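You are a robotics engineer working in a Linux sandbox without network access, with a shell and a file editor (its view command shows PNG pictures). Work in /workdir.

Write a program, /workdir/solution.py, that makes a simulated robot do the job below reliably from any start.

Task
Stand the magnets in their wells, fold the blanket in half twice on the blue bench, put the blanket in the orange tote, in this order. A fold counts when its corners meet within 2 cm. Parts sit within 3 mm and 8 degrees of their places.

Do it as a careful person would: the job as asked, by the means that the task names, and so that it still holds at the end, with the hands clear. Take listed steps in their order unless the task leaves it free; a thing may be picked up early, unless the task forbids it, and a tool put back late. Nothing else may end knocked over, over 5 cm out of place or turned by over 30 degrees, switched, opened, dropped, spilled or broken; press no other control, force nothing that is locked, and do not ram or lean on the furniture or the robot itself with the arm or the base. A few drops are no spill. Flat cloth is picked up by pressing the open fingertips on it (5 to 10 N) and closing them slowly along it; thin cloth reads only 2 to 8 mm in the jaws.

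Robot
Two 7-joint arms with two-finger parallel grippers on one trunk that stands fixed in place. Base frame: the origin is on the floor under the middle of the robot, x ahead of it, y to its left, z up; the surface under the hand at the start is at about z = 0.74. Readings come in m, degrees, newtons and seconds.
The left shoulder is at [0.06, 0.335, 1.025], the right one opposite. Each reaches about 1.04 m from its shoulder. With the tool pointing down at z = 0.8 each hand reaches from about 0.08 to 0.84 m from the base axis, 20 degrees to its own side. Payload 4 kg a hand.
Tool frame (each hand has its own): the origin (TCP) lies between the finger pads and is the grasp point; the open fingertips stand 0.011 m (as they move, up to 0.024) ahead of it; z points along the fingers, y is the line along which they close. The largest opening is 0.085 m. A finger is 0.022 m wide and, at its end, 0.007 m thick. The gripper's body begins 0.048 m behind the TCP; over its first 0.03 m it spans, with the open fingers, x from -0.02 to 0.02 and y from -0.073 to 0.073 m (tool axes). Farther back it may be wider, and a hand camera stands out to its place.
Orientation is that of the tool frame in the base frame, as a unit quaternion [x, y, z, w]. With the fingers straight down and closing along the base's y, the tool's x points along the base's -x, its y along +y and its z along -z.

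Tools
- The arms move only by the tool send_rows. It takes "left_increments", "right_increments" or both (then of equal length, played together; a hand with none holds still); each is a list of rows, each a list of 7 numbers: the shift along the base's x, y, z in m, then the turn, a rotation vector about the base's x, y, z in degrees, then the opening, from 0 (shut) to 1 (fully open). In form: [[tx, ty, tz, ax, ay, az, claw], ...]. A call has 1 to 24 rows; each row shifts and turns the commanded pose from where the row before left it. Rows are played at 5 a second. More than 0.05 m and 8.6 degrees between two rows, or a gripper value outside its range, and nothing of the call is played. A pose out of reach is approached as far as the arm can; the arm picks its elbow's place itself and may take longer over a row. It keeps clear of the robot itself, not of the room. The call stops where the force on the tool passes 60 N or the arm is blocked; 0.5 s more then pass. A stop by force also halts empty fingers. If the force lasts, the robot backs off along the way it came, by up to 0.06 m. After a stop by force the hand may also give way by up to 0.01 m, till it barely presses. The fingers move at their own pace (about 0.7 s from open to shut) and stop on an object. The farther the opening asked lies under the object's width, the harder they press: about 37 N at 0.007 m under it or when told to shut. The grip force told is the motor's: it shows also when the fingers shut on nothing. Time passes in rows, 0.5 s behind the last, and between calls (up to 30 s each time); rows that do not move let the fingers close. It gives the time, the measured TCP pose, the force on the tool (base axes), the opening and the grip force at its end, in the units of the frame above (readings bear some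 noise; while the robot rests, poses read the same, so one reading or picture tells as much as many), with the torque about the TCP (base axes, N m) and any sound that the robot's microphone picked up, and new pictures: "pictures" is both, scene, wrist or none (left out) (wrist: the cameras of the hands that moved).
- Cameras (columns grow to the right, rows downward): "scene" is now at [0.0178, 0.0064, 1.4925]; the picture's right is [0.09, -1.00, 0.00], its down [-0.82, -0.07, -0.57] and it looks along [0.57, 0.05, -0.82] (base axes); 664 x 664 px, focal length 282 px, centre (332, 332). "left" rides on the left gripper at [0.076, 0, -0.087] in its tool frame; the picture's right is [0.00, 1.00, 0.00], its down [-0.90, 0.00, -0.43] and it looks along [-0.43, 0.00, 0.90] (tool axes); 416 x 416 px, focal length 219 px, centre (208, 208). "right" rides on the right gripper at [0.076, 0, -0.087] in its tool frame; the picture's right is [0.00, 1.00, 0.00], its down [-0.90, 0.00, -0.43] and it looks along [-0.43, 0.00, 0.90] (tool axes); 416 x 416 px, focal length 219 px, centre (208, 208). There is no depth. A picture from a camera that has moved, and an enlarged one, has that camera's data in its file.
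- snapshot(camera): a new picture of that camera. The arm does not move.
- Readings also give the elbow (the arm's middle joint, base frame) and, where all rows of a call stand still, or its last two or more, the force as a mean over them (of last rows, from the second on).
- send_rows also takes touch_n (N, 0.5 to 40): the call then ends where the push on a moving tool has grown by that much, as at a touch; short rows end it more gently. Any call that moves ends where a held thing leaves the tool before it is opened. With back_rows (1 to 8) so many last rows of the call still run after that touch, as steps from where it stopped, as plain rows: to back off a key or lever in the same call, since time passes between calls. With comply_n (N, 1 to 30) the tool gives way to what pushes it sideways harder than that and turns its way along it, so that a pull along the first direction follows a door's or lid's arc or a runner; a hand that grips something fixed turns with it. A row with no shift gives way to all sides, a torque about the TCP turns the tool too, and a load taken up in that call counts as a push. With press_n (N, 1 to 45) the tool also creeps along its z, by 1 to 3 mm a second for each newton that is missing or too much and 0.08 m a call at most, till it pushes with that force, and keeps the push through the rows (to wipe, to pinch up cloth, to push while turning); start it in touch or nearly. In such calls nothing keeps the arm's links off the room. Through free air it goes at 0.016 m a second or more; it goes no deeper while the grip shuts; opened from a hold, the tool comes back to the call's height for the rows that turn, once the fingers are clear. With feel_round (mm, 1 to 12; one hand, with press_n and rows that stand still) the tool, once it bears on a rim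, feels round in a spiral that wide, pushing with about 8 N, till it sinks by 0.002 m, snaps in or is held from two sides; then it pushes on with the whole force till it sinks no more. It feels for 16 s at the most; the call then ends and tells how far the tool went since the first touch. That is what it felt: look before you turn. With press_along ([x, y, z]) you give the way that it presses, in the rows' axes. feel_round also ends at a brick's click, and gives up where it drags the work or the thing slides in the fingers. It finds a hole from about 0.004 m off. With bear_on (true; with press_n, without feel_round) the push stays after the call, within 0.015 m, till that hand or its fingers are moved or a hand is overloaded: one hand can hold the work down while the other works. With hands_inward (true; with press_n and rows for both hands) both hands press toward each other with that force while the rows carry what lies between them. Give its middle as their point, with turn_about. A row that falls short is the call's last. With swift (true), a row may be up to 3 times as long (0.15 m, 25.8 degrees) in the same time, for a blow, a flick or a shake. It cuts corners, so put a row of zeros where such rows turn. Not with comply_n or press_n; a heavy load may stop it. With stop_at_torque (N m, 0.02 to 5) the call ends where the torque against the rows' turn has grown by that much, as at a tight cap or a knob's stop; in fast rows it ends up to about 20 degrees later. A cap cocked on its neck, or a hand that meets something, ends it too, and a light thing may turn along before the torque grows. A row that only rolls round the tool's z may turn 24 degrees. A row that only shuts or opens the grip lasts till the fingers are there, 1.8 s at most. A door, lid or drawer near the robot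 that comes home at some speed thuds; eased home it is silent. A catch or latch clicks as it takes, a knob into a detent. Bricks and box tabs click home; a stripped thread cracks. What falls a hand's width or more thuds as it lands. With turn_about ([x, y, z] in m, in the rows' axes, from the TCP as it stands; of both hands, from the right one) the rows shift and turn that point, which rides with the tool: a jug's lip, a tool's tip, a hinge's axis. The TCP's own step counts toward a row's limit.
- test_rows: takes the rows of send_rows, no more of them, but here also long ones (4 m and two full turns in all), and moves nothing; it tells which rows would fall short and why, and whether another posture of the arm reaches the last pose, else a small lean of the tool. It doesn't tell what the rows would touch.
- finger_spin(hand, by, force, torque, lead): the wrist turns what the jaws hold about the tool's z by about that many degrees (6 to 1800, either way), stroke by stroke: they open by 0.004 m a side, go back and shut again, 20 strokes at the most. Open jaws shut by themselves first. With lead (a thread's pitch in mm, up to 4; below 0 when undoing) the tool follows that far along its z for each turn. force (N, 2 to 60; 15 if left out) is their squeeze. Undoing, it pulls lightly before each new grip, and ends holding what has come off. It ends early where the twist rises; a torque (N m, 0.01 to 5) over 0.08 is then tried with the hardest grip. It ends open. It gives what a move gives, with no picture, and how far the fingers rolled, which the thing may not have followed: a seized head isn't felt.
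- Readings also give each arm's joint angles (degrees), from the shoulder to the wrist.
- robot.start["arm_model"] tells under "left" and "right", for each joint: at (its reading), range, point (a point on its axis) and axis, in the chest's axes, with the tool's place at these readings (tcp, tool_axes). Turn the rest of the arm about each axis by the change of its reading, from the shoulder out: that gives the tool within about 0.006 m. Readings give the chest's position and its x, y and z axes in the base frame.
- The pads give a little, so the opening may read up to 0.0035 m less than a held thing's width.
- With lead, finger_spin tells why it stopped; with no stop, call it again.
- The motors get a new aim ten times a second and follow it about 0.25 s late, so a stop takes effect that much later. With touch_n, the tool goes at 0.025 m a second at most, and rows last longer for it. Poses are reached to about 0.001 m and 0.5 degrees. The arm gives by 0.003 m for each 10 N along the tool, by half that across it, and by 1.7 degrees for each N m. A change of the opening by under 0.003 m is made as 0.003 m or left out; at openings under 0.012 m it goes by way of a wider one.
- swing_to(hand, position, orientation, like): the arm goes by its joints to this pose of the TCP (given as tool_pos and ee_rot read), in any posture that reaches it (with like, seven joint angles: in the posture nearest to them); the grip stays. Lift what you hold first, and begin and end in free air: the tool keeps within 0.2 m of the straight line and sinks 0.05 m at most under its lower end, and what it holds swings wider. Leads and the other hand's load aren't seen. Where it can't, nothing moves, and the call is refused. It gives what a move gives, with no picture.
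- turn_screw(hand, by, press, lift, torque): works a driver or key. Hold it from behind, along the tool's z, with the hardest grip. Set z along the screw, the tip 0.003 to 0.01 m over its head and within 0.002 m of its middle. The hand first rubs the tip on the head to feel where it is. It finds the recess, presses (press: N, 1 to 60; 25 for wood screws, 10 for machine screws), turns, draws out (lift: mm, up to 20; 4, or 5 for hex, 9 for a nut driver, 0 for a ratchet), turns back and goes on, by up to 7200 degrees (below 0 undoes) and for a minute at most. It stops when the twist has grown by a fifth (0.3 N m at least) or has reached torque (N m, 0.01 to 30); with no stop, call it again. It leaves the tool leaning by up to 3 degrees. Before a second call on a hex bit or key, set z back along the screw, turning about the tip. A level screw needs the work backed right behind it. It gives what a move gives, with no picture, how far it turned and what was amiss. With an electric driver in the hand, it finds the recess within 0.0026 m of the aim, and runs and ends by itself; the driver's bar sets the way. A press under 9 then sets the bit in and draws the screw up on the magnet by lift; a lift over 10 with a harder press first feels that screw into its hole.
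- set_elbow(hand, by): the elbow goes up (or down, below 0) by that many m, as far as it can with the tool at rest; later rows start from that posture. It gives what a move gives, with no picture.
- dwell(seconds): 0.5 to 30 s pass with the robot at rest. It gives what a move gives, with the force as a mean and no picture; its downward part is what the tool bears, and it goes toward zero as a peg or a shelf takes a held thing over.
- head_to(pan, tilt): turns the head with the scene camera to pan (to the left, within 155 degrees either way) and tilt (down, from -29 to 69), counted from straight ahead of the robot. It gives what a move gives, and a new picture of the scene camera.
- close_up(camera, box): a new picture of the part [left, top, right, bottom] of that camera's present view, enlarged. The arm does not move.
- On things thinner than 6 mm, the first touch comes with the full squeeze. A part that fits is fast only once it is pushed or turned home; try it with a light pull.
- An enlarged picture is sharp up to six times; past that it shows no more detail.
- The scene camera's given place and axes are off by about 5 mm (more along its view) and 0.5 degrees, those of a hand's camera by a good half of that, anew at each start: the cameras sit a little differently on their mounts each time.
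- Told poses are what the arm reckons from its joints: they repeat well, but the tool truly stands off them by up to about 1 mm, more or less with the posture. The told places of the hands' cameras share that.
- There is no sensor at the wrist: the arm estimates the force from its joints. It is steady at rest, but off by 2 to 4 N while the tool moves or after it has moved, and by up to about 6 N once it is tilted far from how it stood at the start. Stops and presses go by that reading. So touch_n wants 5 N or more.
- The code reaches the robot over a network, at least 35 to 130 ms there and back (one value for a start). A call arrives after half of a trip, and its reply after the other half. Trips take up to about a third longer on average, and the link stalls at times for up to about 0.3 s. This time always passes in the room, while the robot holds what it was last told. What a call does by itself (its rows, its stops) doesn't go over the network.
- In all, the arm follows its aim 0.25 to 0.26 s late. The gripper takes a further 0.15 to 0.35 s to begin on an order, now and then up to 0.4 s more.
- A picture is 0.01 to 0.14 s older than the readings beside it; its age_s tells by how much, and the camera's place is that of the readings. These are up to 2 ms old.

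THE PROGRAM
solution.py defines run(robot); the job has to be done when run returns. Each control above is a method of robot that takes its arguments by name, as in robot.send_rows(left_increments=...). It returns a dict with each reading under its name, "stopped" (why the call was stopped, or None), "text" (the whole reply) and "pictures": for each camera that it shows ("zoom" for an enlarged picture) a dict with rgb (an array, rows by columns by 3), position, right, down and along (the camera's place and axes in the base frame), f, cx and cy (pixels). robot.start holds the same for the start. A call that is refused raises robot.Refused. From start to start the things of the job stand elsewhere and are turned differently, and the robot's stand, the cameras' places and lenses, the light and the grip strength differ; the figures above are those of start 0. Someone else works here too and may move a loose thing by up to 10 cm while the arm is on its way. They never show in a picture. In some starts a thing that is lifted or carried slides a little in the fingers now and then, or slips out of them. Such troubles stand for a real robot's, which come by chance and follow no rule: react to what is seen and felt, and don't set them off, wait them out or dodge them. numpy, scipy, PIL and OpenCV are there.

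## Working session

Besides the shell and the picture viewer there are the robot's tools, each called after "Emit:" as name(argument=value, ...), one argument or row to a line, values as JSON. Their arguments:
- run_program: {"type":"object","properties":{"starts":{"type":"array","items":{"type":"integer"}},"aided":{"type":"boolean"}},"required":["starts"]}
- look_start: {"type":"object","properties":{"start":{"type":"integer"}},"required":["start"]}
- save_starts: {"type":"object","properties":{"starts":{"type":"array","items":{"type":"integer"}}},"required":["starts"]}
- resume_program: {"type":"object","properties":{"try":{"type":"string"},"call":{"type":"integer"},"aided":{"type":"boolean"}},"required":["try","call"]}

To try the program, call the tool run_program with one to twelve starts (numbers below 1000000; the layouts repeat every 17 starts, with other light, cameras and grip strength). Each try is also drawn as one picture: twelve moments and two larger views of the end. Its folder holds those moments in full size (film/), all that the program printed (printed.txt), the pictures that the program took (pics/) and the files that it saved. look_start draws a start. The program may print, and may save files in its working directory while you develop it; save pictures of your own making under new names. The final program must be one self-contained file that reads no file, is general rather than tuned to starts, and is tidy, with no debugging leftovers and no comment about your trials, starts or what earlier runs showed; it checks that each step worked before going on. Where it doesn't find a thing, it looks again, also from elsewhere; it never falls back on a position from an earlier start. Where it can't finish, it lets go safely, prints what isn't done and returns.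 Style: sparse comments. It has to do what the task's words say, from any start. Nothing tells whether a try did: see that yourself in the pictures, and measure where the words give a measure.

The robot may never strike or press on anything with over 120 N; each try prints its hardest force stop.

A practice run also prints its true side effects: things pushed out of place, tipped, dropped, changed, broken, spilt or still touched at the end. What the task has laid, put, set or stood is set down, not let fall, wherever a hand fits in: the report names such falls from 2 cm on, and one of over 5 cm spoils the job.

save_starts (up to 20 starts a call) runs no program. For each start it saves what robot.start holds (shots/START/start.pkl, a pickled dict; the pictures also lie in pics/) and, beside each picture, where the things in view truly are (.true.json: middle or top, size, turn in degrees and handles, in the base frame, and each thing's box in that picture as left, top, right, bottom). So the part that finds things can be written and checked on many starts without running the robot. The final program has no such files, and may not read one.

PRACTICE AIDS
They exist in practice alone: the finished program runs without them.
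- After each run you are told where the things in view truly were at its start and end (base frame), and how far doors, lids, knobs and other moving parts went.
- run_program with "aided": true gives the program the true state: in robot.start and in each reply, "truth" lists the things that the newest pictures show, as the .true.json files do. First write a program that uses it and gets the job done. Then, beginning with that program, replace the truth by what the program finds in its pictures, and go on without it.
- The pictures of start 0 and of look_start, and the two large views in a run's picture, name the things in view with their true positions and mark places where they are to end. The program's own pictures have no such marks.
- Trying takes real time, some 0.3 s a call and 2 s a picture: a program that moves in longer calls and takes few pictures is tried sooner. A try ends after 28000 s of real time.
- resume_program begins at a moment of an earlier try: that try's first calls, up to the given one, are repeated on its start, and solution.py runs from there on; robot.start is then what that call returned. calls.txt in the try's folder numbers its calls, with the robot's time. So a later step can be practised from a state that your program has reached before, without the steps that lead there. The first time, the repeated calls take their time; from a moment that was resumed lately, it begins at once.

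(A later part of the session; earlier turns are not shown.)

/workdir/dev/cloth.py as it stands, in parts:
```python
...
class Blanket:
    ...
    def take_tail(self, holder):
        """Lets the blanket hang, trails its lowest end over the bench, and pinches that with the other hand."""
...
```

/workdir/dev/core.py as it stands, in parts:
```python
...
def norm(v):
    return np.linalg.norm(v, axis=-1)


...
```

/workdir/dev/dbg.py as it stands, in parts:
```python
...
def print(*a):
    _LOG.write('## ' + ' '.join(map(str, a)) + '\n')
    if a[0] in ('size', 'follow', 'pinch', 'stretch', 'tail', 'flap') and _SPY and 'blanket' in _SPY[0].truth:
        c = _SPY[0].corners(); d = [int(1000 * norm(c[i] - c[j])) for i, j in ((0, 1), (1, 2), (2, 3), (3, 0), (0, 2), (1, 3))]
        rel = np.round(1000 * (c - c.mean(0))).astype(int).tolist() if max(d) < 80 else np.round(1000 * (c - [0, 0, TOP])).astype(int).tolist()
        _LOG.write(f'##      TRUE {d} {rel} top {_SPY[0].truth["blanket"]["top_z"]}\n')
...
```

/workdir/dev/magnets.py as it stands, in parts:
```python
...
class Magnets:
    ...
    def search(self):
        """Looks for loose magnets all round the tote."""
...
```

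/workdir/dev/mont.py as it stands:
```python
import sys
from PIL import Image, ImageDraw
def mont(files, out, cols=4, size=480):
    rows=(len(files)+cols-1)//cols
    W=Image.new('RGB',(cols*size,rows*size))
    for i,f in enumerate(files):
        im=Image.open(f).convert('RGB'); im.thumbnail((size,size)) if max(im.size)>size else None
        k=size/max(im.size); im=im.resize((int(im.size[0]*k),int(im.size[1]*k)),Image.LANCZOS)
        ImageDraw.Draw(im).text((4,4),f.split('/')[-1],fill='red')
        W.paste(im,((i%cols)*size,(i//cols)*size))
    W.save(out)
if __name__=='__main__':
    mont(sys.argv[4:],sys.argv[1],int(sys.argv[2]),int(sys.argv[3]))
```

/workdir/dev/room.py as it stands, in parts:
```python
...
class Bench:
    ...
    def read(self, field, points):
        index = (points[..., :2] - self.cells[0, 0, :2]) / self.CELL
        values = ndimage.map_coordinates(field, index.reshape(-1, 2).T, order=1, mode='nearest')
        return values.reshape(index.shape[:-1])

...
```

View /workdir/v/a.png

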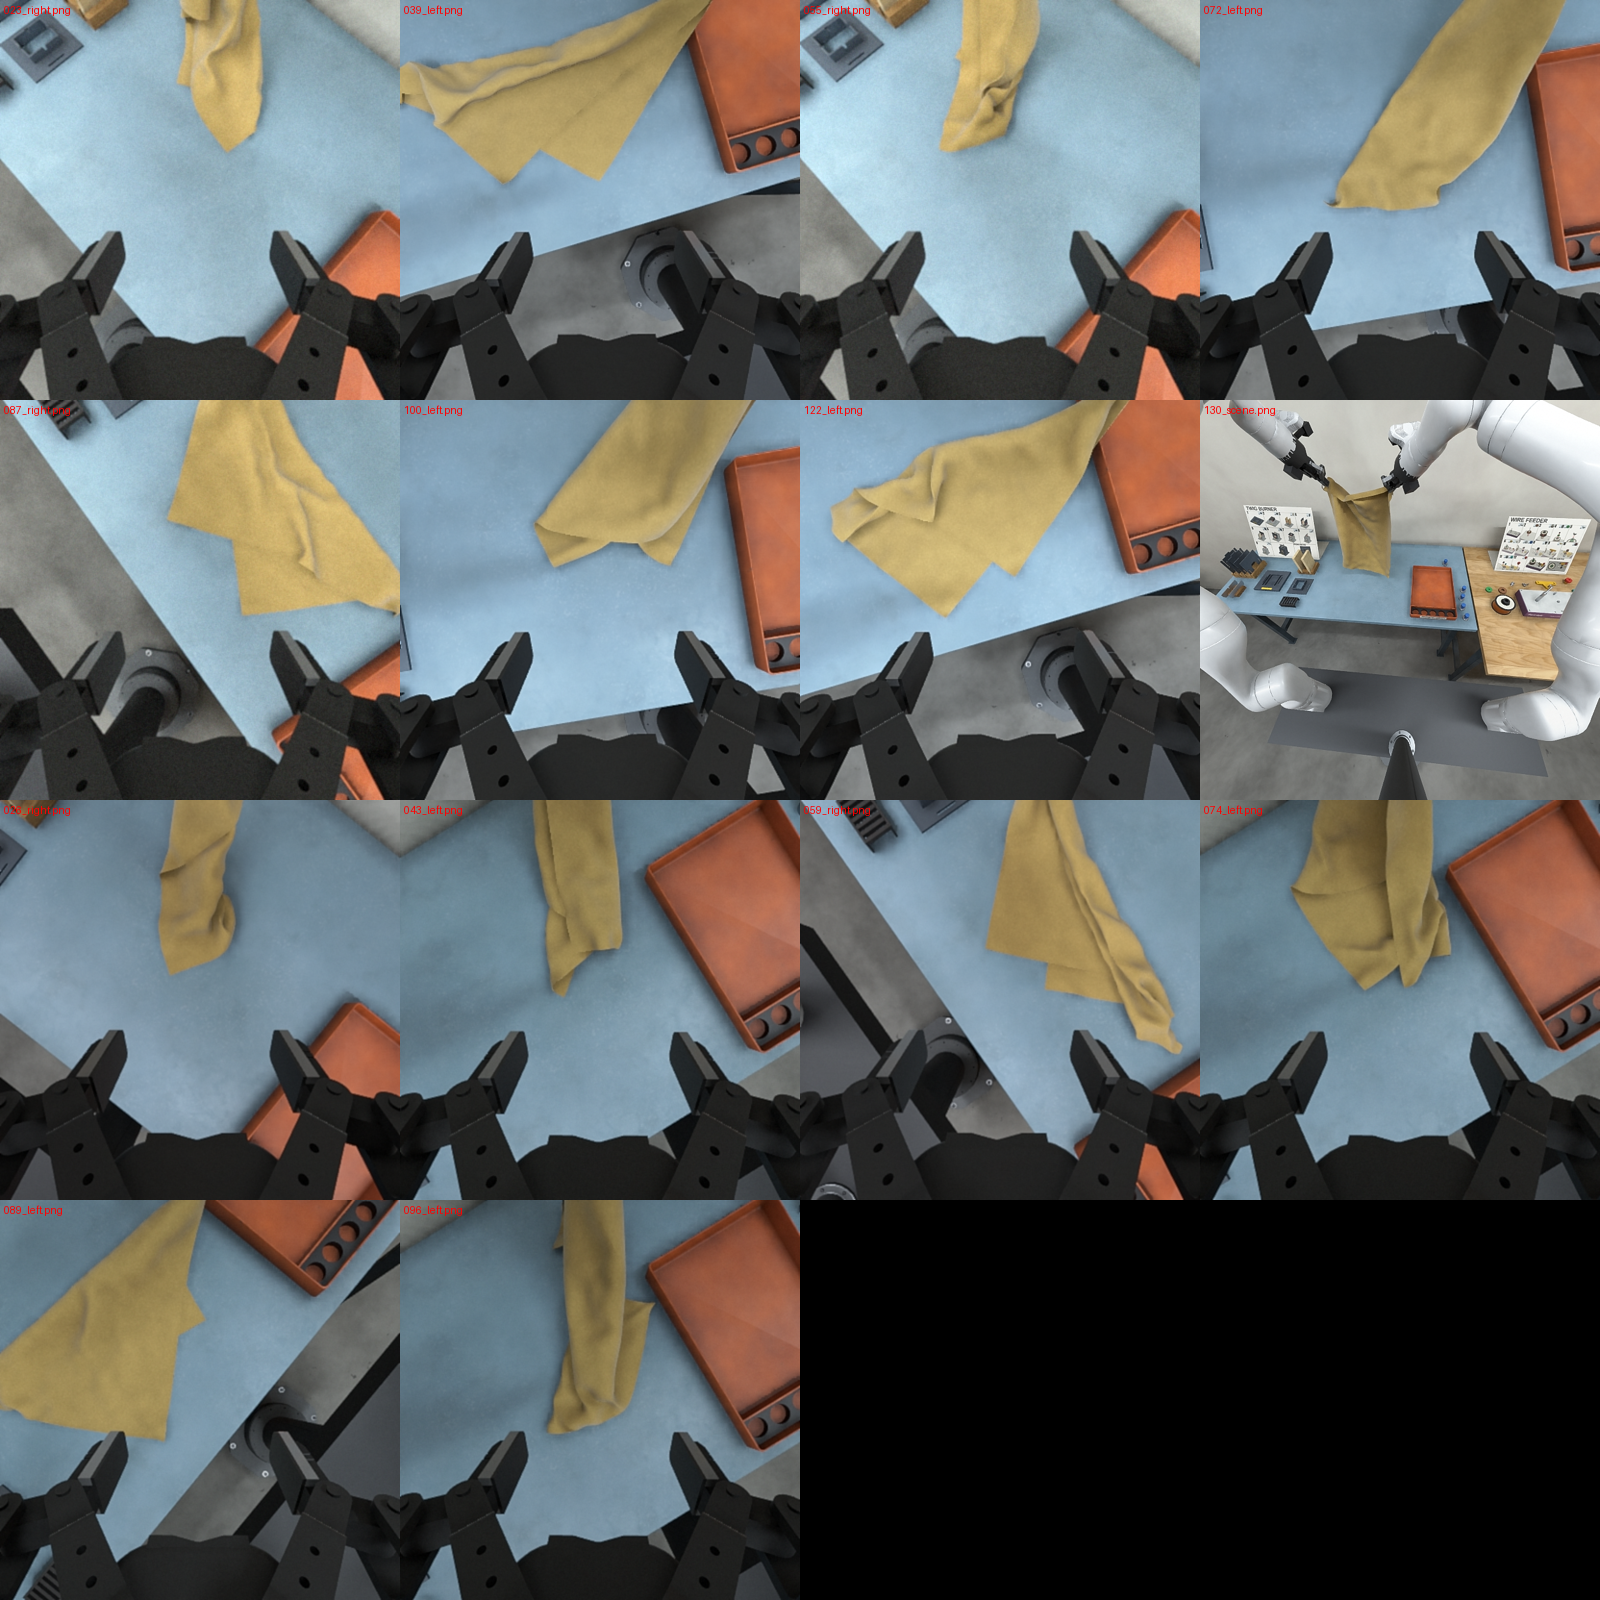

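```bash
cd /workdir && cat > dev/hang.py <<'E'
import re,sys,glob,ast,numpy as np
for d in sys.argv[1:]:
    L=open(d+'/log.txt').read().split('\n'); print('==',d); k=0
    for i,l in enumerate(L):
        m=re.match(r'\[(\d+)\] send_rows take_tail.* t=([\d.]+).*\| (\w) \[([^\]]+)\]',l)
        if m:
            tip=np.array(m[4].split(),float)
            c=next(x for x in L[i+1:] if x.startswith('     c '))
            c=np.array(ast.literal_eval(c[7:c.index(']]')+2]))
            print('  ',m[1],m[2],m[3],'hang' if tip[2]>1.2 else 'drag',np.round(1000*(c-tip)).astype(int).tolist(), np.round(1000*np.linalg.norm(c-tip,axis=1)).astype(int).tolist())
E
python3 dev/hang.py runs/061_start{0,1,13,14,12}
```

```text
== runs/061_start0
   16 44.8 l hang [[-38, 10, -39], [-34, 9, -182], [-11, -61, -435], [23, 29, -356]] [55, 185, 439, 358]
   17 49.6 l drag [[-37, -14, -40], [-32, 16, -181], [-144, -217, -269], [-110, -55, -269]] [56, 184, 374, 296]
   38 116.9 l hang [[42, 94, -429], [17, 42, -322], [-49, 78, -307], [-32, 21, -5]] [442, 326, 321, 39]
   39 121.7 l drag [[-251, -102, -270], [-106, 13, -270], [-135, -93, -259], [-38, -7, -6]] [382, 291, 306, 39]
   50 155.7 r hang [[7, 2, -31], [37, -29, -302], [-19, 56, -552], [36, 2, -449]] [32, 305, 555, 450]
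   51 160.5 r drag [[-7, -3, -32], [-34, -16, -269], [-230, 348, -257], [-144, 164, -269]] [33, 271, 490, 346]
   73 224.7 r hang [[1, 5, -434], [66, 41, -544], [45, -27, -288], [-11, -18, -16]] [434, 549, 293, 27]
   74 229.6 r drag [[-212, 93, -264], [-165, 291, -269], [-37, 70, -266], [-24, -9, -6]] [350, 429, 277, 26]
== runs/061_start1
   16 44.5 l hang [[-120, 28, -450], [-79, 45, -426], [-24, 58, -95], [-38, -18, -169]] [467, 436, 114, 174]
   17 46.1 l hang [[-24, 46, -461], [3, 53, -429], [-13, 59, -96], [-27, -8, -172]] [464, 432, 113, 174]
   18 50.8 l drag [[-290, -107, -269], [-197, -40, -269], [-57, 30, -94], [-46, -44, -162]] [410, 336, 114, 174]
   29 82.5 r hang [[-13, -32, -22], [33, -42, -306], [49, 22, -536], [-35, 93, -410]] [40, 310, 538, 421]
   30 87.3 r drag [[-32, -15, -21], [-52, 10, -269], [-254, 217, -268], [-202, 163, -253]] [41, 274, 428, 362]
   52 148.8 r hang [[-36, 57, -435], [82, 74, -549], [33, -41, -311], [-22, -30, -2]] [440, 561, 316, 38]
   53 153.5 r drag [[-278, 151, -269], [-213, 209, -269], [-136, 42, -266], [-37, -8, 0]] [415, 402, 302, 38]
   68 205.3 r hang [[72, -64, -435], [-15, 48, -556], [-18, 36, -316], [-19, -31, -6]] [445, 558, 318, 37]
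   69 206.1 r hang [[58, -33, -439], [-35, 81, -551], [-29, 47, -313], [-19, -31, -6]] [444, 558, 318, 37]
   70 210.8 r drag [[-203, 5, -259], [-291, 274, -264], [-33, 104, -267], [-36, -8, -3]] [330, 479, 289, 37]
   91 272.4 r hang [[-32, -16, -15], [-6, -13, -303], [21, 94, -527], [-39, -26, -416]] [38, 303, 536, 419]
   92 277.2 r drag [[-36, 6, -12], [-101, 33, -267], [-277, 204, -267], [-203, 16, -268]] [38, 288, 436, 337]
== runs/061_start13
   16 44.2 l hang [[3, -6, -528], [19, -120, -394], [-19, 13, -10], [5, -14, -273]] [528, 412, 25, 274]
   17 45.5 l hang [[22, 12, -527], [47, -85, -400], [-20, 13, -10], [6, -2, -275]] [528, 412, 26, 275]
   18 50.3 l drag [[-197, -254, -267], [-27, -159, -269], [-25, -5, -5], [-28, -95, -250]] [418, 314, 26, 269]
   40 125.5 l hang [[63, 42, -300], [-30, 21, -15], [-35, 48, -442], [126, -11, -537]] [309, 40, 446, 552]
   41 130.2 l drag [[-48, -97, -266], [-39, -10, -8], [-220, -173, -267], [-79, -318, -267]] [288, 41, 387, 423]
   56 177.5 l hang [[-49, 46, -310], [-31, 20, -14], [-80, 39, -437], [15, -102, -553]] [318, 40, 446, 563]
   57 179.1 l hang [[9, 90, -300], [-30, 21, -14], [-46, 93, -434], [65, -32, -560]] [313, 40, 446, 564]
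   58 183.9 l drag [[-43, -77, -269], [-39, -10, -5], [-198, -213, -268], [-96, -319, -269]] [283, 40, 396, 428]
   79 241.9 l hang [[-9, 4, -566], [62, 57, -448], [-33, 11, -15], [41, 90, -299]] [566, 456, 38, 315]
   80 246.9 l drag [[-170, -322, -268], [-123, -168, -268], [-34, -15, -10], [-109, -39, -268]] [453, 340, 39, 292]
   95 294.6 l hang [[-57, -20, -569], [4, -1, -456], [-29, 22, -7], [20, -16, -322]] [572, 456, 37, 323]
   96 296.1 l hang [[-38, 36, -569], [-11, 73, -448], [-28, 21, -6], [11, 37, -320]] [572, 454, 36, 323]
   97 300.9 l drag [[-240, -311, -268], [-162, -170, -268], [-38, 0, 0], [-62, -60, -268]] [476, 357, 38, 282]
== runs/061_start14
   16 43.3 l hang [[-8, -71, -499], [-89, -103, -337], [-22, 9, -16], [-22, -78, -248]] [504, 363, 28, 261]
   17 45.1 l hang [[76, 14, -505], [-3, -42, -362], [-21, 12, -15], [6, -10, -258]] [510, 364, 29, 258]
   18 50.0 l drag [[39, -316, -262], [-74, -160, -256], [-24, -8, -11], [-26, -61, -248]] [413, 311, 28, 257]
   39 113.4 l hang [[32, -89, -290], [-28, 25, -14], [118, -20, -429], [-19, 63, -554]] [305, 40, 446, 558]
   40 118.2 l drag [[0, 6, -269], [-37, -11, -10], [21, -168, -269], [-170, -344, -266]] [269, 40, 318, 467]
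== runs/061_start12
   16 41.1 l hang [[-36, 19, -27], [-32, -36, -105], [78, -15, -429], [68, 35, -365]] [49, 115, 436, 373]
   17 46.0 l drag [[-39, -6, -27], [-10, -54, -102], [-112, -122, -269], [-85, -35, -261]] [48, 116, 316, 277]
   28 78.0 r hang [[-48, -36, -402], [20, 27, -431], [42, 9, -179], [26, 27, -108]] [406, 432, 184, 114]
   29 82.9 r drag [[-238, 80, -268], [-193, 120, -268], [17, -14, -186], [10, 10, -111]] [367, 351, 187, 112]
   40 112.9 l hang [[-30, 9, -17], [4, -7, -23], [46, 22, -418], [-35, 22, -370]] [36, 25, 421, 373]
   41 117.9 l drag [[-29, -12, -18], [6, -2, -24], [-92, -76, -269], [-154, -43, -240]] [37, 25, 294, 289]
   52 151.3 r hang [[-7, 54, -422], [-48, 2, -488], [27, -55, -242], [-29, -7, -49]] [425, 490, 250, 57]
   53 156.1 r drag [[-116, 183, -265], [-273, 152, -265], [-8, -33, -250], [-35, 24, -39]] [342, 409, 252, 57]
```

```bash
cd /workdir && ls runs/061_start14/film runs/061_start14/pics/*.png runs/061_start4/pics/*.png | tr '\n' ' '; python3 - <<'E'
from PIL import Image
import glob
fs=[('runs/061_start0/pics/130_scene.png',(60,40,400,380)),(sorted(glob.glob('runs/061_start4/pics/*scene.png'))[-1],(160,20,560,420)),(sorted(glob.glob('runs/061_start14/pics/*scene.png'))[-1],(160,120,500,460))]
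ims=[Image.open(f).crop(b).resize((530,530),Image.LANCZOS) for f,b in fs]
for f in sorted(glob.glob('runs/061_start14/film/*'))[-5:-2]: ims.append(Image.open(f).convert('RGB').resize((530,530)))
W=Image.new('RGB',(1590,1060))
for i,m in enumerate(ims): W.paste(m,(530*(i%3),530*(i//3)))
W.save('v/a.png')
E
grep -E 'grip<(pinch|has_all|fold_once)' runs/060_start0/log.txt runs/057_start1/log.txt runs/054_start1/log.txt -B3 | grep -E '\[[0-9]+\] ' | cut -c1-190 | head -20
```

```text
runs/061_start14/pics/000_left.png runs/061_start14/pics/000_right.png runs/061_start14/pics/000_scene.png runs/061_start14/pics/005_left.png runs/061_start14/pics/006_right.png runs/061_start14/pics/007_scene.png runs/061_start14/pics/008_right.png runs/061_start14/pics/009_right.png runs/061_start14/pics/009_scene.png runs/061_start14/pics/010_left.png runs/061_start14/pics/011_left.png runs/061_start14/pics/011_right.png runs/061_start14/pics/025_right.png runs/061_start14/pics/040_left.png runs/061_start14/pics/055_right.png runs/061_start14/pics/071_right.png runs/061_start14/pics/088_left.png runs/061_start14/pics/088_right.png runs/061_start14/pics/089_scene.png runs/061_start4/pics/000_left.png runs/061_start4/pics/000_right.png runs/061_start4/pics/000_scene.png runs/061_start4/pics/005_left.png runs/061_start4/pics/006_right.png runs/061_start4/pics/007_scene.png runs/061_start4/pics/008_right.png runs/061_start4/pics/009_right.png runs/061_start4/pics/010_right.png runs/061_start4/pics/012_right.png runs/061_start4/pics/014_scene.png runs/061_start4/pics/015_right.png runs/061_start4/pics/016_right.png runs/061_start4/pics/016_scene.png runs/061_start4/pics/017_left.png runs/061_start4/pics/018_left.png runs/061_start4/pics/018_right.png runs/061_start4/pics/033_left.png runs/061_start4/pics/048_right.png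 runs/061_start4/pics/056_right.png runs/061_start4/pics/071_left.png runs/061_start4/pics/085_right.png runs/061_start4/pics/099_right.png runs/061_start4/pics/108_scene.png  runs/061_start14/film: 00_0s.png 01_16s.png 02_27s.png 03_43s.png 04_56s.png 05_85s.png 06_101s.png 07_124s.png 08_144s.png 09_161s.png 10_194s.png 11_198s.png runs/060_start0/log.txt:[14] send_rows grip<pinch<take_any t=38.5 real=74  | l [0.4912 0.301  0.7425] F[0.3, 0.5, 8.5] gap 0.004 g13.1 q[  3  37  -1 121   4  12  -3]
runs/060_start0/log.txt:[46] send_rows grip<pinch<take_flap t=131.9 real=461  | l [0.6145 0.1865 0.7439] F[-1.8, 2.1, 7.6] gap 0.0024 g5.3 q[ 17  46   2  98   4  21 -13]
runs/060_start0/log.txt:[72] send_rows grip<pinch<take_flap t=198.2 real=731  | l [0.6402 0.1745 0.7442] F[1.3, 1.3, 6.8] gap 0.0032 g7.6 q[ 17  48   1  92   4  24 -11]
runs/060_start0/log.txt:[98] send_rows grip<pinch<take_flap t=263.5 real=1092  | l [0.6489 0.1805 0.744 ] F[-0.9, 1.3, 8.9] gap 0.0024 g4.4 q[ 16  48   1  91   4  25 -11]
```

View /workdir/v/a.png

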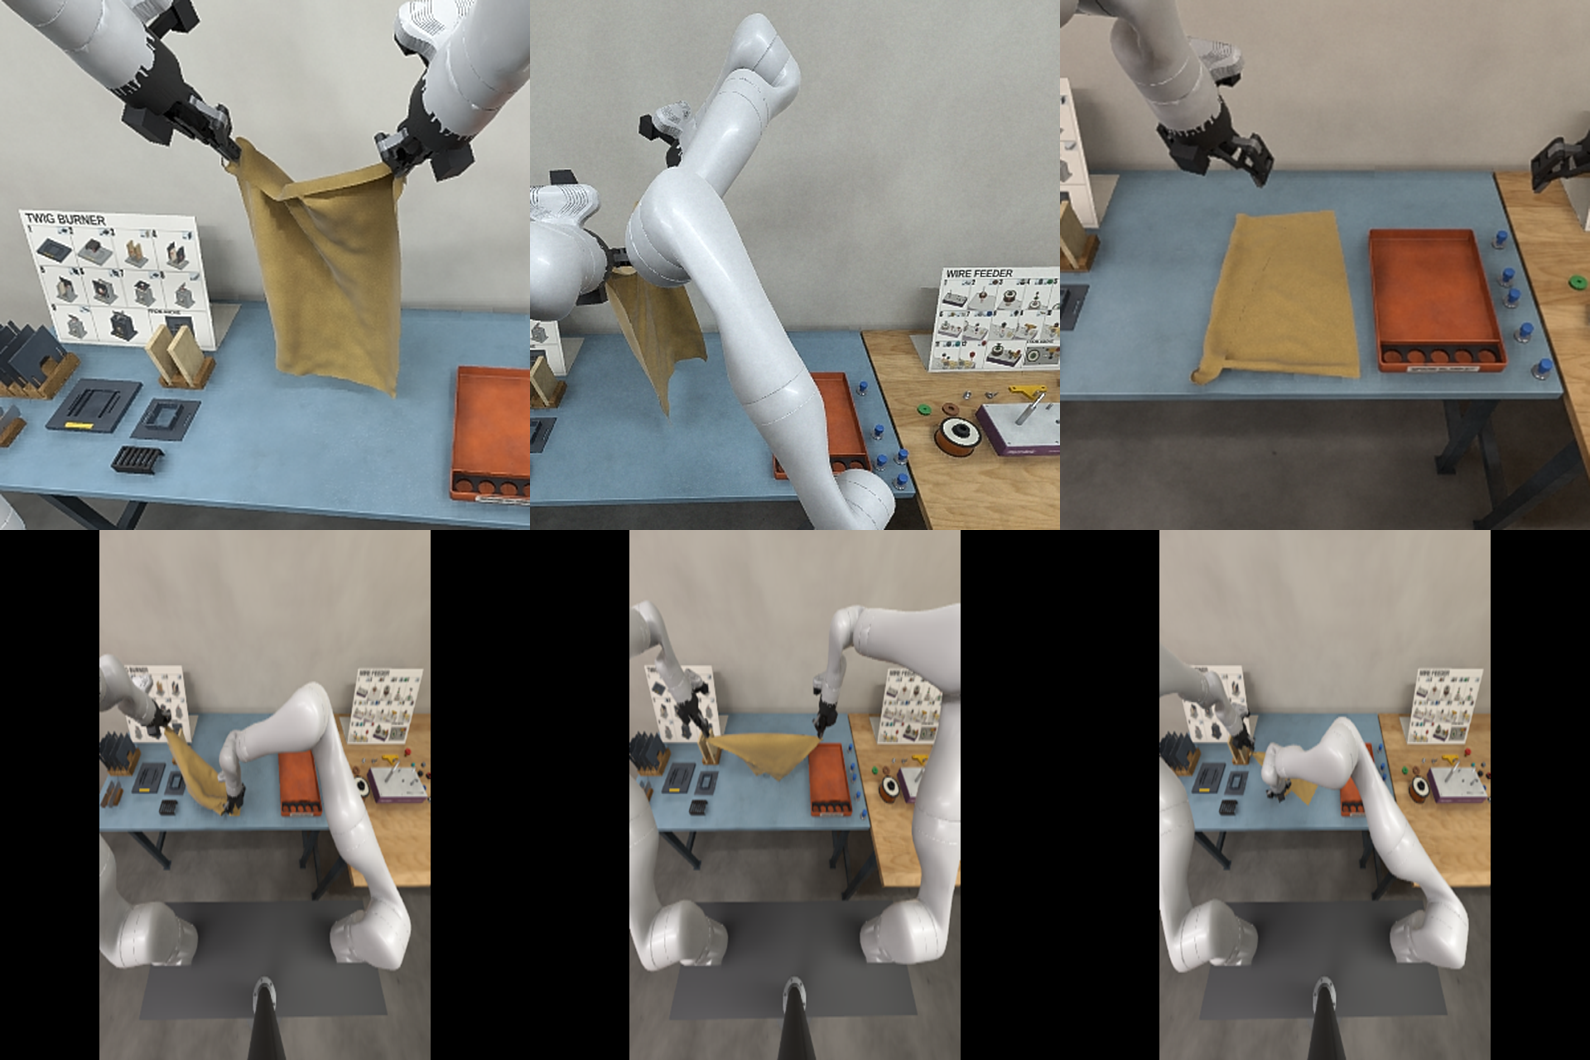

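```bash
cd /workdir && sed -n '/^\[5[2-9]\]/,/^\[66\]/p' runs/061_start14/log.txt | grep -vE '^## ' | sed -E 's/real=[0-9]+//; s/F\[[^]]*\]//g' | cut -c1-230; python3 dev/mont.py v/a.png 3 520 runs/061_start14/pics/{025_right,040_left,055_right,071_right,088_left,088_right}.png
```

```text
[52] send_rows rise<peek<take_flap t=155.9   | r [ 0.6909 -0.1256  0.8407]  gap 0.0853 g0.1 q[  5  52 -25  64  21  58   0]
[53] send_rows view_from<peek<take_flap t=158.9  right | r [0.4673 0.154  0.9691]  gap 0.0853 g0.1 q[ 31  32 -31  84  26  45 -18]
[54] send_rows gather<pinch<pinch_end t=161.4   | r [0.543  0.263  0.7492]  gap 0.0401 g0.0 q[ 53  63  -8  60  31  39 -51]
[55] send_rows gather<pinch<pinch_end t=162.9   | r [0.5432 0.2634 0.744 ]  gap 0.0405 g0.3 q[ 53  63  -8  60  31  38 -51]
     c [[0.511, 0.264, 0.745], [0.655, 0.446, 0.833], [0.493, 0.092, 0.741], [0.689, -0.072, 0.743]] open 0.47 top 0.838
[56] send_rows gather<pinch<pinch_end t=166.1   | r [0.5445 0.2644 0.7455]  gap 0.0109 g0.4 q[ 52  63  -8  60  31  38 -51]
     c [[0.518, 0.261, 0.75], [0.655, 0.446, 0.833], [0.487, 0.101, 0.741], [0.693, -0.064, 0.743]] open 0.48 top 0.838
[57] send_rows grip<pinch<pinch_end t=171.8   | r [0.544  0.2648 0.7457]  gap 0.0048 g7.6 q[ 53  64  -8  59  31  39 -51]
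     c [[0.518, 0.254, 0.745], [0.655, 0.446, 0.833], [0.486, 0.101, 0.741], [0.694, -0.063, 0.743]] open 0.48 top 0.838
[58] send_rows lift<pinch<pinch_end t=173.0   | r [0.5432 0.2625 0.7623]  gap 0.0027 g2.6 q[ 52  62  -8  60  31  40 -50]
     c [[0.518, 0.252, 0.762], [0.655, 0.446, 0.833], [0.486, 0.101, 0.741], [0.694, -0.063, 0.743]] open 0.48 top 0.838
[59] send_rows carry<hold_short_edge<_run_code t=177.1   | l [0.6699 0.2177 1.2397]  gap 0.0024 g5.1 q[ -6  17 -10  61 -16  67  29] | r [ 0.669  -0.0166  1.2397]  gap 0.0027 g3.0 q[ 11  22 -25  59  11  56  -3]
     c [[0.646, -0.029, 1.23], [0.639, 0.238, 1.229], [0.673, 0.064, 0.827], [0.64, -0.053, 0.794]] open 0.09 top 1.247
[60] send_rows stretch<hold_short_edge<_run_code t=179.5   | l [0.6698 0.2464 1.2401]  gap 0.0024 g5.0 q[-10  17 -10  61 -19  68  34] | r [ 0.6665 -0.045   1.2405]  gap 0.0031 g3.1 q[  6  19 -26  63   7  55   2]
     > stopped in row 6 (left hand): the force on the tool changed by as much as was asked; the commanded pose now lies on the row's line, as far along as the tool got
     c [[0.647, -0.056, 1.229], [0.641, 0.261, 1.223], [0.647, 0.114, 0.878], [0.63, 0.005, 0.799]] open 0.1 top 1.248
[61] send_rows follow<spread<_run_code t=183.3   | l [0.9773 0.2426 1.2096]  gap 0.0024 g4.9 q[ -6  45 -16  51 -28  13  41] | r [ 0.9792 -0.0451  1.2093]  gap 0.0027 g2.7 q[ 21  50   6  45  17   6 -23]
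     c [[0.969, -0.047, 1.187], [0.961, 0.246, 1.178], [0.97, 0.103, 0.851], [0.981, -0.008, 0.769]] open 0.09 top 1.221
[62] send_rows follow<spread<_run_code t=188.7   | l [0.5106 0.2428 0.8205]  gap 0.0024 g4.8 q[  9  28   1 115 -12  25  32] | r [ 0.5088 -0.0408  0.8207]  gap 0.0027 g2.7 q[ 22  36 -17 103  21  30 -22]
     c [[0.487, -0.053, 0.821], [0.48, 0.26, 0.818], [0.854, 0.09, 0.742], [0.914, -0.023, 0.741]] open 0.62 top 0.835
[63] send_rows follow<spread<_run_code t=190.2   | l [0.4682 0.2427 0.7601]  gap 0.0024 g4.7 q[ 14  35   4 117 -10  24  28] | r [ 0.4672 -0.0414  0.7606]  gap 0.0027 g3.0 q[ 27  40 -13 107  23  26 -26]
     c [[0.445, -0.053, 0.763], [0.438, 0.261, 0.763], [0.831, 0.088, 0.742], [0.892, -0.024, 0.741]] open 0.67 top 0.776
[64] send_rows grip<sweep_off<spread t=191.6   | l [0.4682 0.2428 0.7602]  gap 0.0405 g0.1 q[ 14  35   4 117 -10  24  28] | r [ 0.4672 -0.0414  0.7607]  gap 0.0401 g0.0 q[ 27  40 -13 107  23  25 -26]
     c [[0.452, -0.065, 0.741], [0.417, 0.226, 0.76], [0.831, 0.088, 0.742], [0.892, -0.024, 0.741]] open 0.7 top 0.77
[65] send_rows sweep_off<spread<_run_code t=194.0   | l [0.438  0.2426 0.8405]  gap 0.0405 g0.0 q[ 17  22   6 118  -7  35  25] | r [ 0.4374 -0.0408  0.8413]  gap 0.0401 g0.1 q[ 26  30 -17 107  18  36 -25]
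     c [[0.452, -0.065, 0.741], [0.416, 0.227, 0.761], [0.831, 0.088, 0.742], [0.892, -0.024, 0.741]] open 0.7 top 0.768
[66] send_rows reach<view_at<inspect t=197.2  right+left | l [0.5953 0.1294 1.0533]  gap 0.0847 g0.1 q[27 17 10 86 -5 52  5] | r [ 0.5594 -0.3405  1.0599]  gap 0.0853 g0.1 q[-10   8  -9  97   1  50   0]
```

View /workdir/v/a.png

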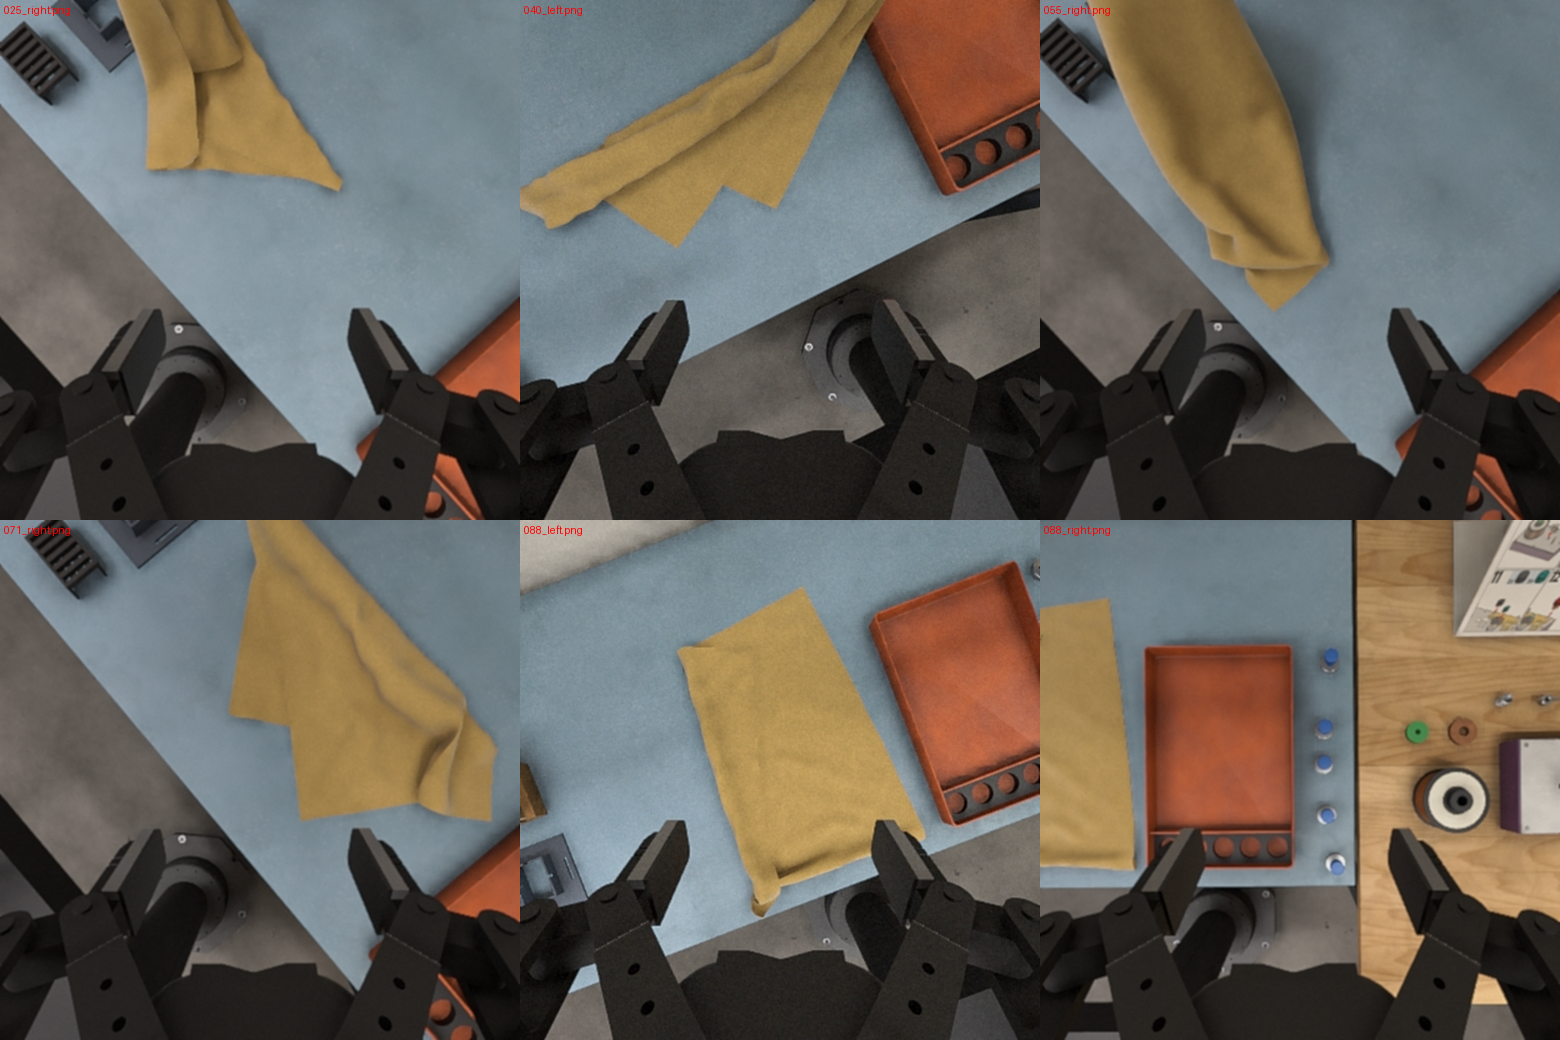

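```bash
cd /workdir && cat > dev/pics.py <<'E'
"""usage: pics.py RUN pattern -> picture files taken by calls whose log line matches"""
import re,sys,glob
def pics(d,pat):
    files=sorted(glob.glob(d+'/pics/*.png')); nums=sorted({int(f.split('/')[-1][:3]) for f in files})[1:]
    out=[];k=0
    for l in open(d+'/log.txt'):
        m=re.match(r'\[(\d+)\] (\w+) (\S+) t=\S+ real=\d+ ([a-z+]+)',l)
        if m:
            if re.search(pat,l): out+=[f for f in files if int(f.split('/')[-1][:3])==nums[k]]
            k+=1
    return out
if __name__=='__main__':
    for d in sorted(glob.glob('runs/%s_start*'%sys.argv[1]),key=lambda d:int(d.split('start')[1])): print(*pics(d,sys.argv[2]))
E
cat dev/mont.py; python3 - <<'E'
s=open('/workdir/dev/mont.py').read()
print(len(s))
E
python3 dev/pics.py 061 'peek<take_flap' | tr '\n' ' ' | wc -w
```

```text
import sys
from PIL import Image, ImageDraw
def mont(files, out, cols=4, size=480):
    rows=(len(files)+cols-1)//cols
    W=Image.new('RGB',(cols*size,rows*size))
    for i,f in enumerate(files):
        im=Image.open(f).convert('RGB'); im.thumbnail((size,size)) if max(im.size)>size else None
        k=size/max(im.size); im=im.resize((int(im.size[0]*k),int(im.size[1]*k)),Image.LANCZOS)
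        ImageDraw.Draw(im).text((4,4),f.split('/')[-1],fill='red')
        W.paste(im,((i%cols)*size,(i//cols)*size))
    W.save(out)
if __name__=='__main__':
    mont(sys.argv[4:],sys.argv[1],int(sys.argv[2]),int(sys.argv[3]))
618
33
```

```bash
cd /workdir && sed -i "s|f.split('/')\[-1\],fill|(f.split('/')[1][4:].replace('start','s')+' ' if f.startswith('runs') else '')+f.split('/')[-1],fill|" dev/mont.py && python3 dev/mont.py v/a.png 7 260 $(python3 dev/pics.py 061 'peek<take_flap')
```

```text
(no output)
```

View /workdir/v/a.png

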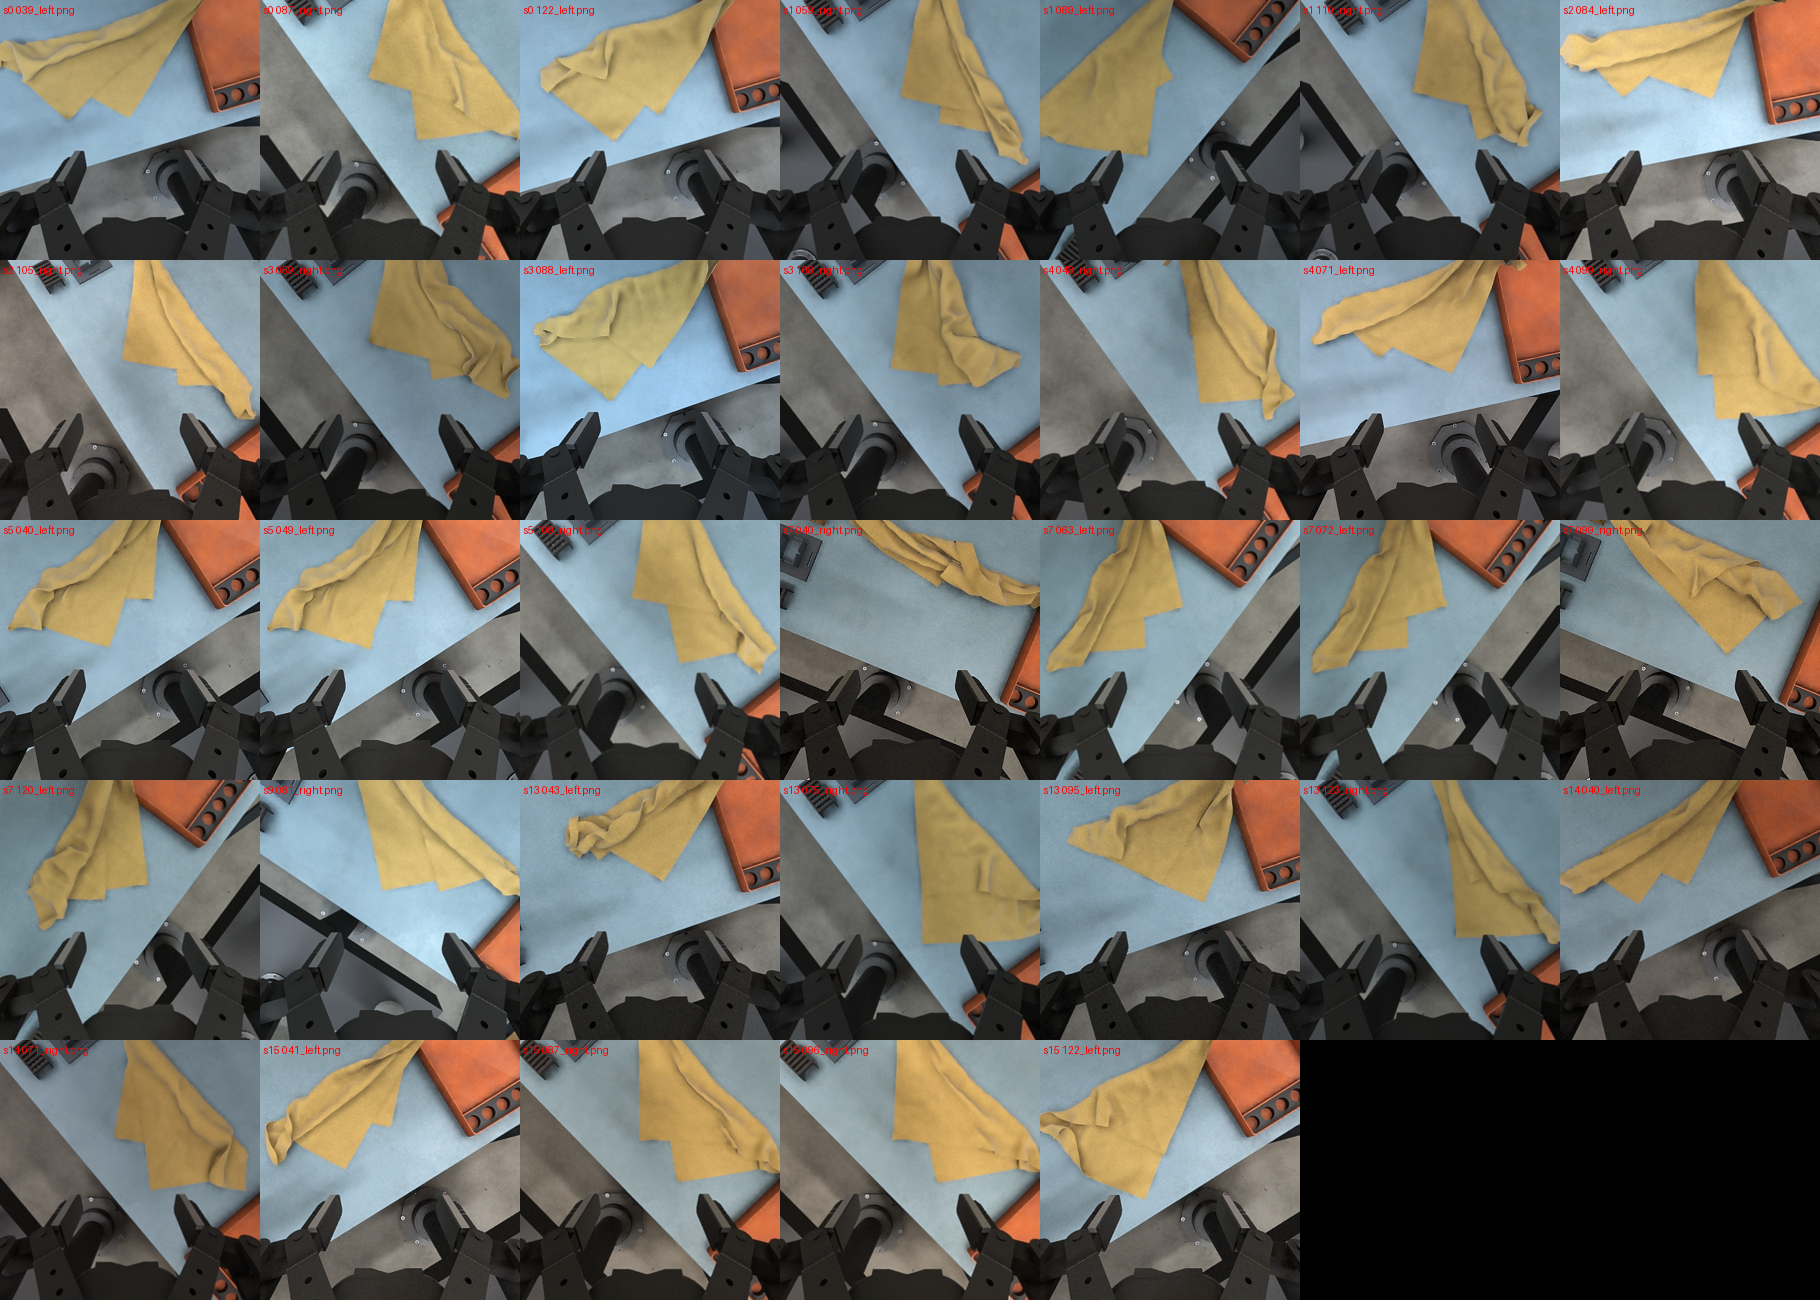

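```bash
cd /workdir && python3 - <<'E'
import re,glob
for d in sorted(glob.glob('runs/061_start*')):
    L=[l for l in open(d+'/log.txt') if l.startswith(('[','## tail','## flap'))]
    o=[]
    for i,l in enumerate(L):
        if ' lift<pinch' in l:
            kind=next(x for x in L[i::-1] if x.startswith('##') or 'reach<take_any' in x)
            kind='F' if 'flap' in kind[:8] else 'T' if 'tail' in kind[:8] else 'A'
            g=lambda x: float(re.search(r'gap ([\d.]+)',x)[1])*1000
            z=float(re.search(r'\| \w \[\s*\S+\s+\S+\s+([\d.]+)',L[i-3])[1])
            o.append('%s%.1f/%.1f(z%d)'%(kind,g(L[i-1]),g(l),1000*(z-0.74))+'!'*(g(l)<=1))
    print(d[14:],' '.join(o))
E
sed -n '/stretch 0.5454/,$p' runs/061_start2/log.txt | cut -c1-220 | head; grep -B14 -A3 'SETBACK' runs/061_start4/log.txt | grep -vE '^(##  |     c)' | cut -c1-260
```

```text
0 A2.8/2.8(z-2) T3.2/3.2(z6) F2.8/2.4(z1) T2.8/2.4(z6) T4.0/2.8(z0) F3.2/2.8(z6) T1.6/0.0(z1)! T3.6/2.8(z-1) F2.4/2.4(z1)
1 A4.1/3.7(z2) T3.7/3.1(z2) T6.5/6.1(z0) F2.7/2.4(z1) T4.1/2.7(z1) T3.1/3.1(z1) F2.7/2.4(z2) T3.7/2.7(z1)
12 A6.8/6.8(z2) T3.2/2.9(z6) T8.5/6.8(z2) T3.2/2.9(z7) T2.3/2.3(z0)
13 A2.8/2.8(z-1) T4.3/4.3(z1) F3.1/1.9(z0) T4.0/3.7(z3) T4.3/4.3(z2) F2.5/1.9(z1) T2.8/2.8(z1)
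14 A3.1/3.1(z0) T2.7/2.7(z3) F2.7/2.7(z0) T2.7/2.4(z0) F4.8/2.7(z4)
15 A4.4/4.4(z0) T3.2/3.2(z2) F2.4/2.4(z1) T3.2/3.2(z6) T3.2/3.2(z1) F0.0/0.0(z3)! F2.7/2.4(z4) T3.6/2.7(z1)
2 A0.8/0.0(z5)! A3.6/3.6(z1) T2.9/2.9(z7) T7.6/4.7(z2) T2.9/2.9(z7) T2.9/2.9(z2) F2.5/2.5(z7) T11.2/10.8(z2)
3 A4.0/4.0(z-5) T4.0/2.1(z6) T3.6/3.2(z0) F2.5/2.5(z6) T2.9/2.9(z1) T2.5/2.5(z0) F3.2/2.9(z5) T4.0/4.0(z0)
4 A3.6/2.8(z1) T3.6/3.6(z6) T4.0/3.6(z0) F2.8/2.8(z4) T3.6/2.8(z1) F2.8/2.8(z2)
5 A11.7/11.7(z0) T3.3/3.3(z1) F2.0/0.0(z1)! F2.9/2.4(z1) T3.3/2.9(z2) T7.3/5.9(z2) T4.4/3.5(z3) T4.4/3.5(z3)
7 A4.5/4.5(z-1) T3.2/3.2(z3) T5.5/3.2(z0) F1.3/0.8(z3)! F2.5/2.5(z2) T2.5/2.5(z0) T2.5/2.5(z0) F2.7/2.7(z1)
9 A3.3/3.3(z2) T2.7/2.7(z1) T3.9/3.9(z0) T3.6/3.6(z1) F2.7/2.7(z0) T4.5/3.9(z2) T3.6/3.6(z6) T2.4/2.4(z1)
## stretch 0.5454838946092831
##      TRUE [139, 169, 263, 362, 141, 385] [[564, 301, 1], [703, 316, 1], [617, 170, 4], [603, 8, 211]] top 0.967
## SETBACK the blanket slipped out 282.9 check_hold<stretch<hold_diagonal<hold_short_edge<run
[98] snapshot look<_run_code<_run_module_as_main t=None real=1033 scene
[76] send_rows gather<pinch<pinch_end t=219.6 real=771  | r [ 0.5763 -0.3033  0.7422] F[-0.7, 1.3, 5.5] gap 0.04 g0.2 q[-134  -76  -96   98  -78   72   11]
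[77] send_rows gather<pinch<pinch_end t=222.3 real=782  | r [ 0.5766 -0.3045  0.7442] F[-1.2, 0.1, 8.0] gap 0.0112 g0.8 q[-134  -76  -96   98  -78   72   11]
## pinch [(0.0112, 8.0)]
[78] send_rows grip<pinch<pinch_end t=227.9 real=802  | r [ 0.5767 -0.3043  0.7441] F[-1.0, 0.2, 7.7] gap 0.0028 g7.3 q[-134  -76  -96   98  -78   72   11]
[79] send_rows lift<pinch<pinch_end t=229.0 real=805  | r [ 0.5757 -0.3034  0.7642] F[-0.4, -0.1, 0.4] gap 0.0028 g6.9 q[-134  -74  -95   98  -76   73   11]
[80] send_rows carry<hold_short_edge<_run_code t=233.0 real=821  | l [ 0.561  -0.3025  1.2326] F[-0.6, -2.7, -2.3] gap 0.002 g29.3 q[ 79  31  35  65   4  26 -24] | r [ 0.6936 -0.4802  1.2205] F[-3.5, -0.6, 1.0] gap 0.0028 g6.8 q[-175  -41  -90   63  -93  101  
     > right hand out of reach, approached as far as the arm can: row 14 (row 14: joint 1 at its end (1 is at the shoulder); short by 0.012 m and 2.0 degrees)
## SETBACK a hand did not get to its place 233.0 glide<carry<hold_short_edge<run
[81] snapshot look<_run_code<_run_module_as_main t=None real=823 scene
```

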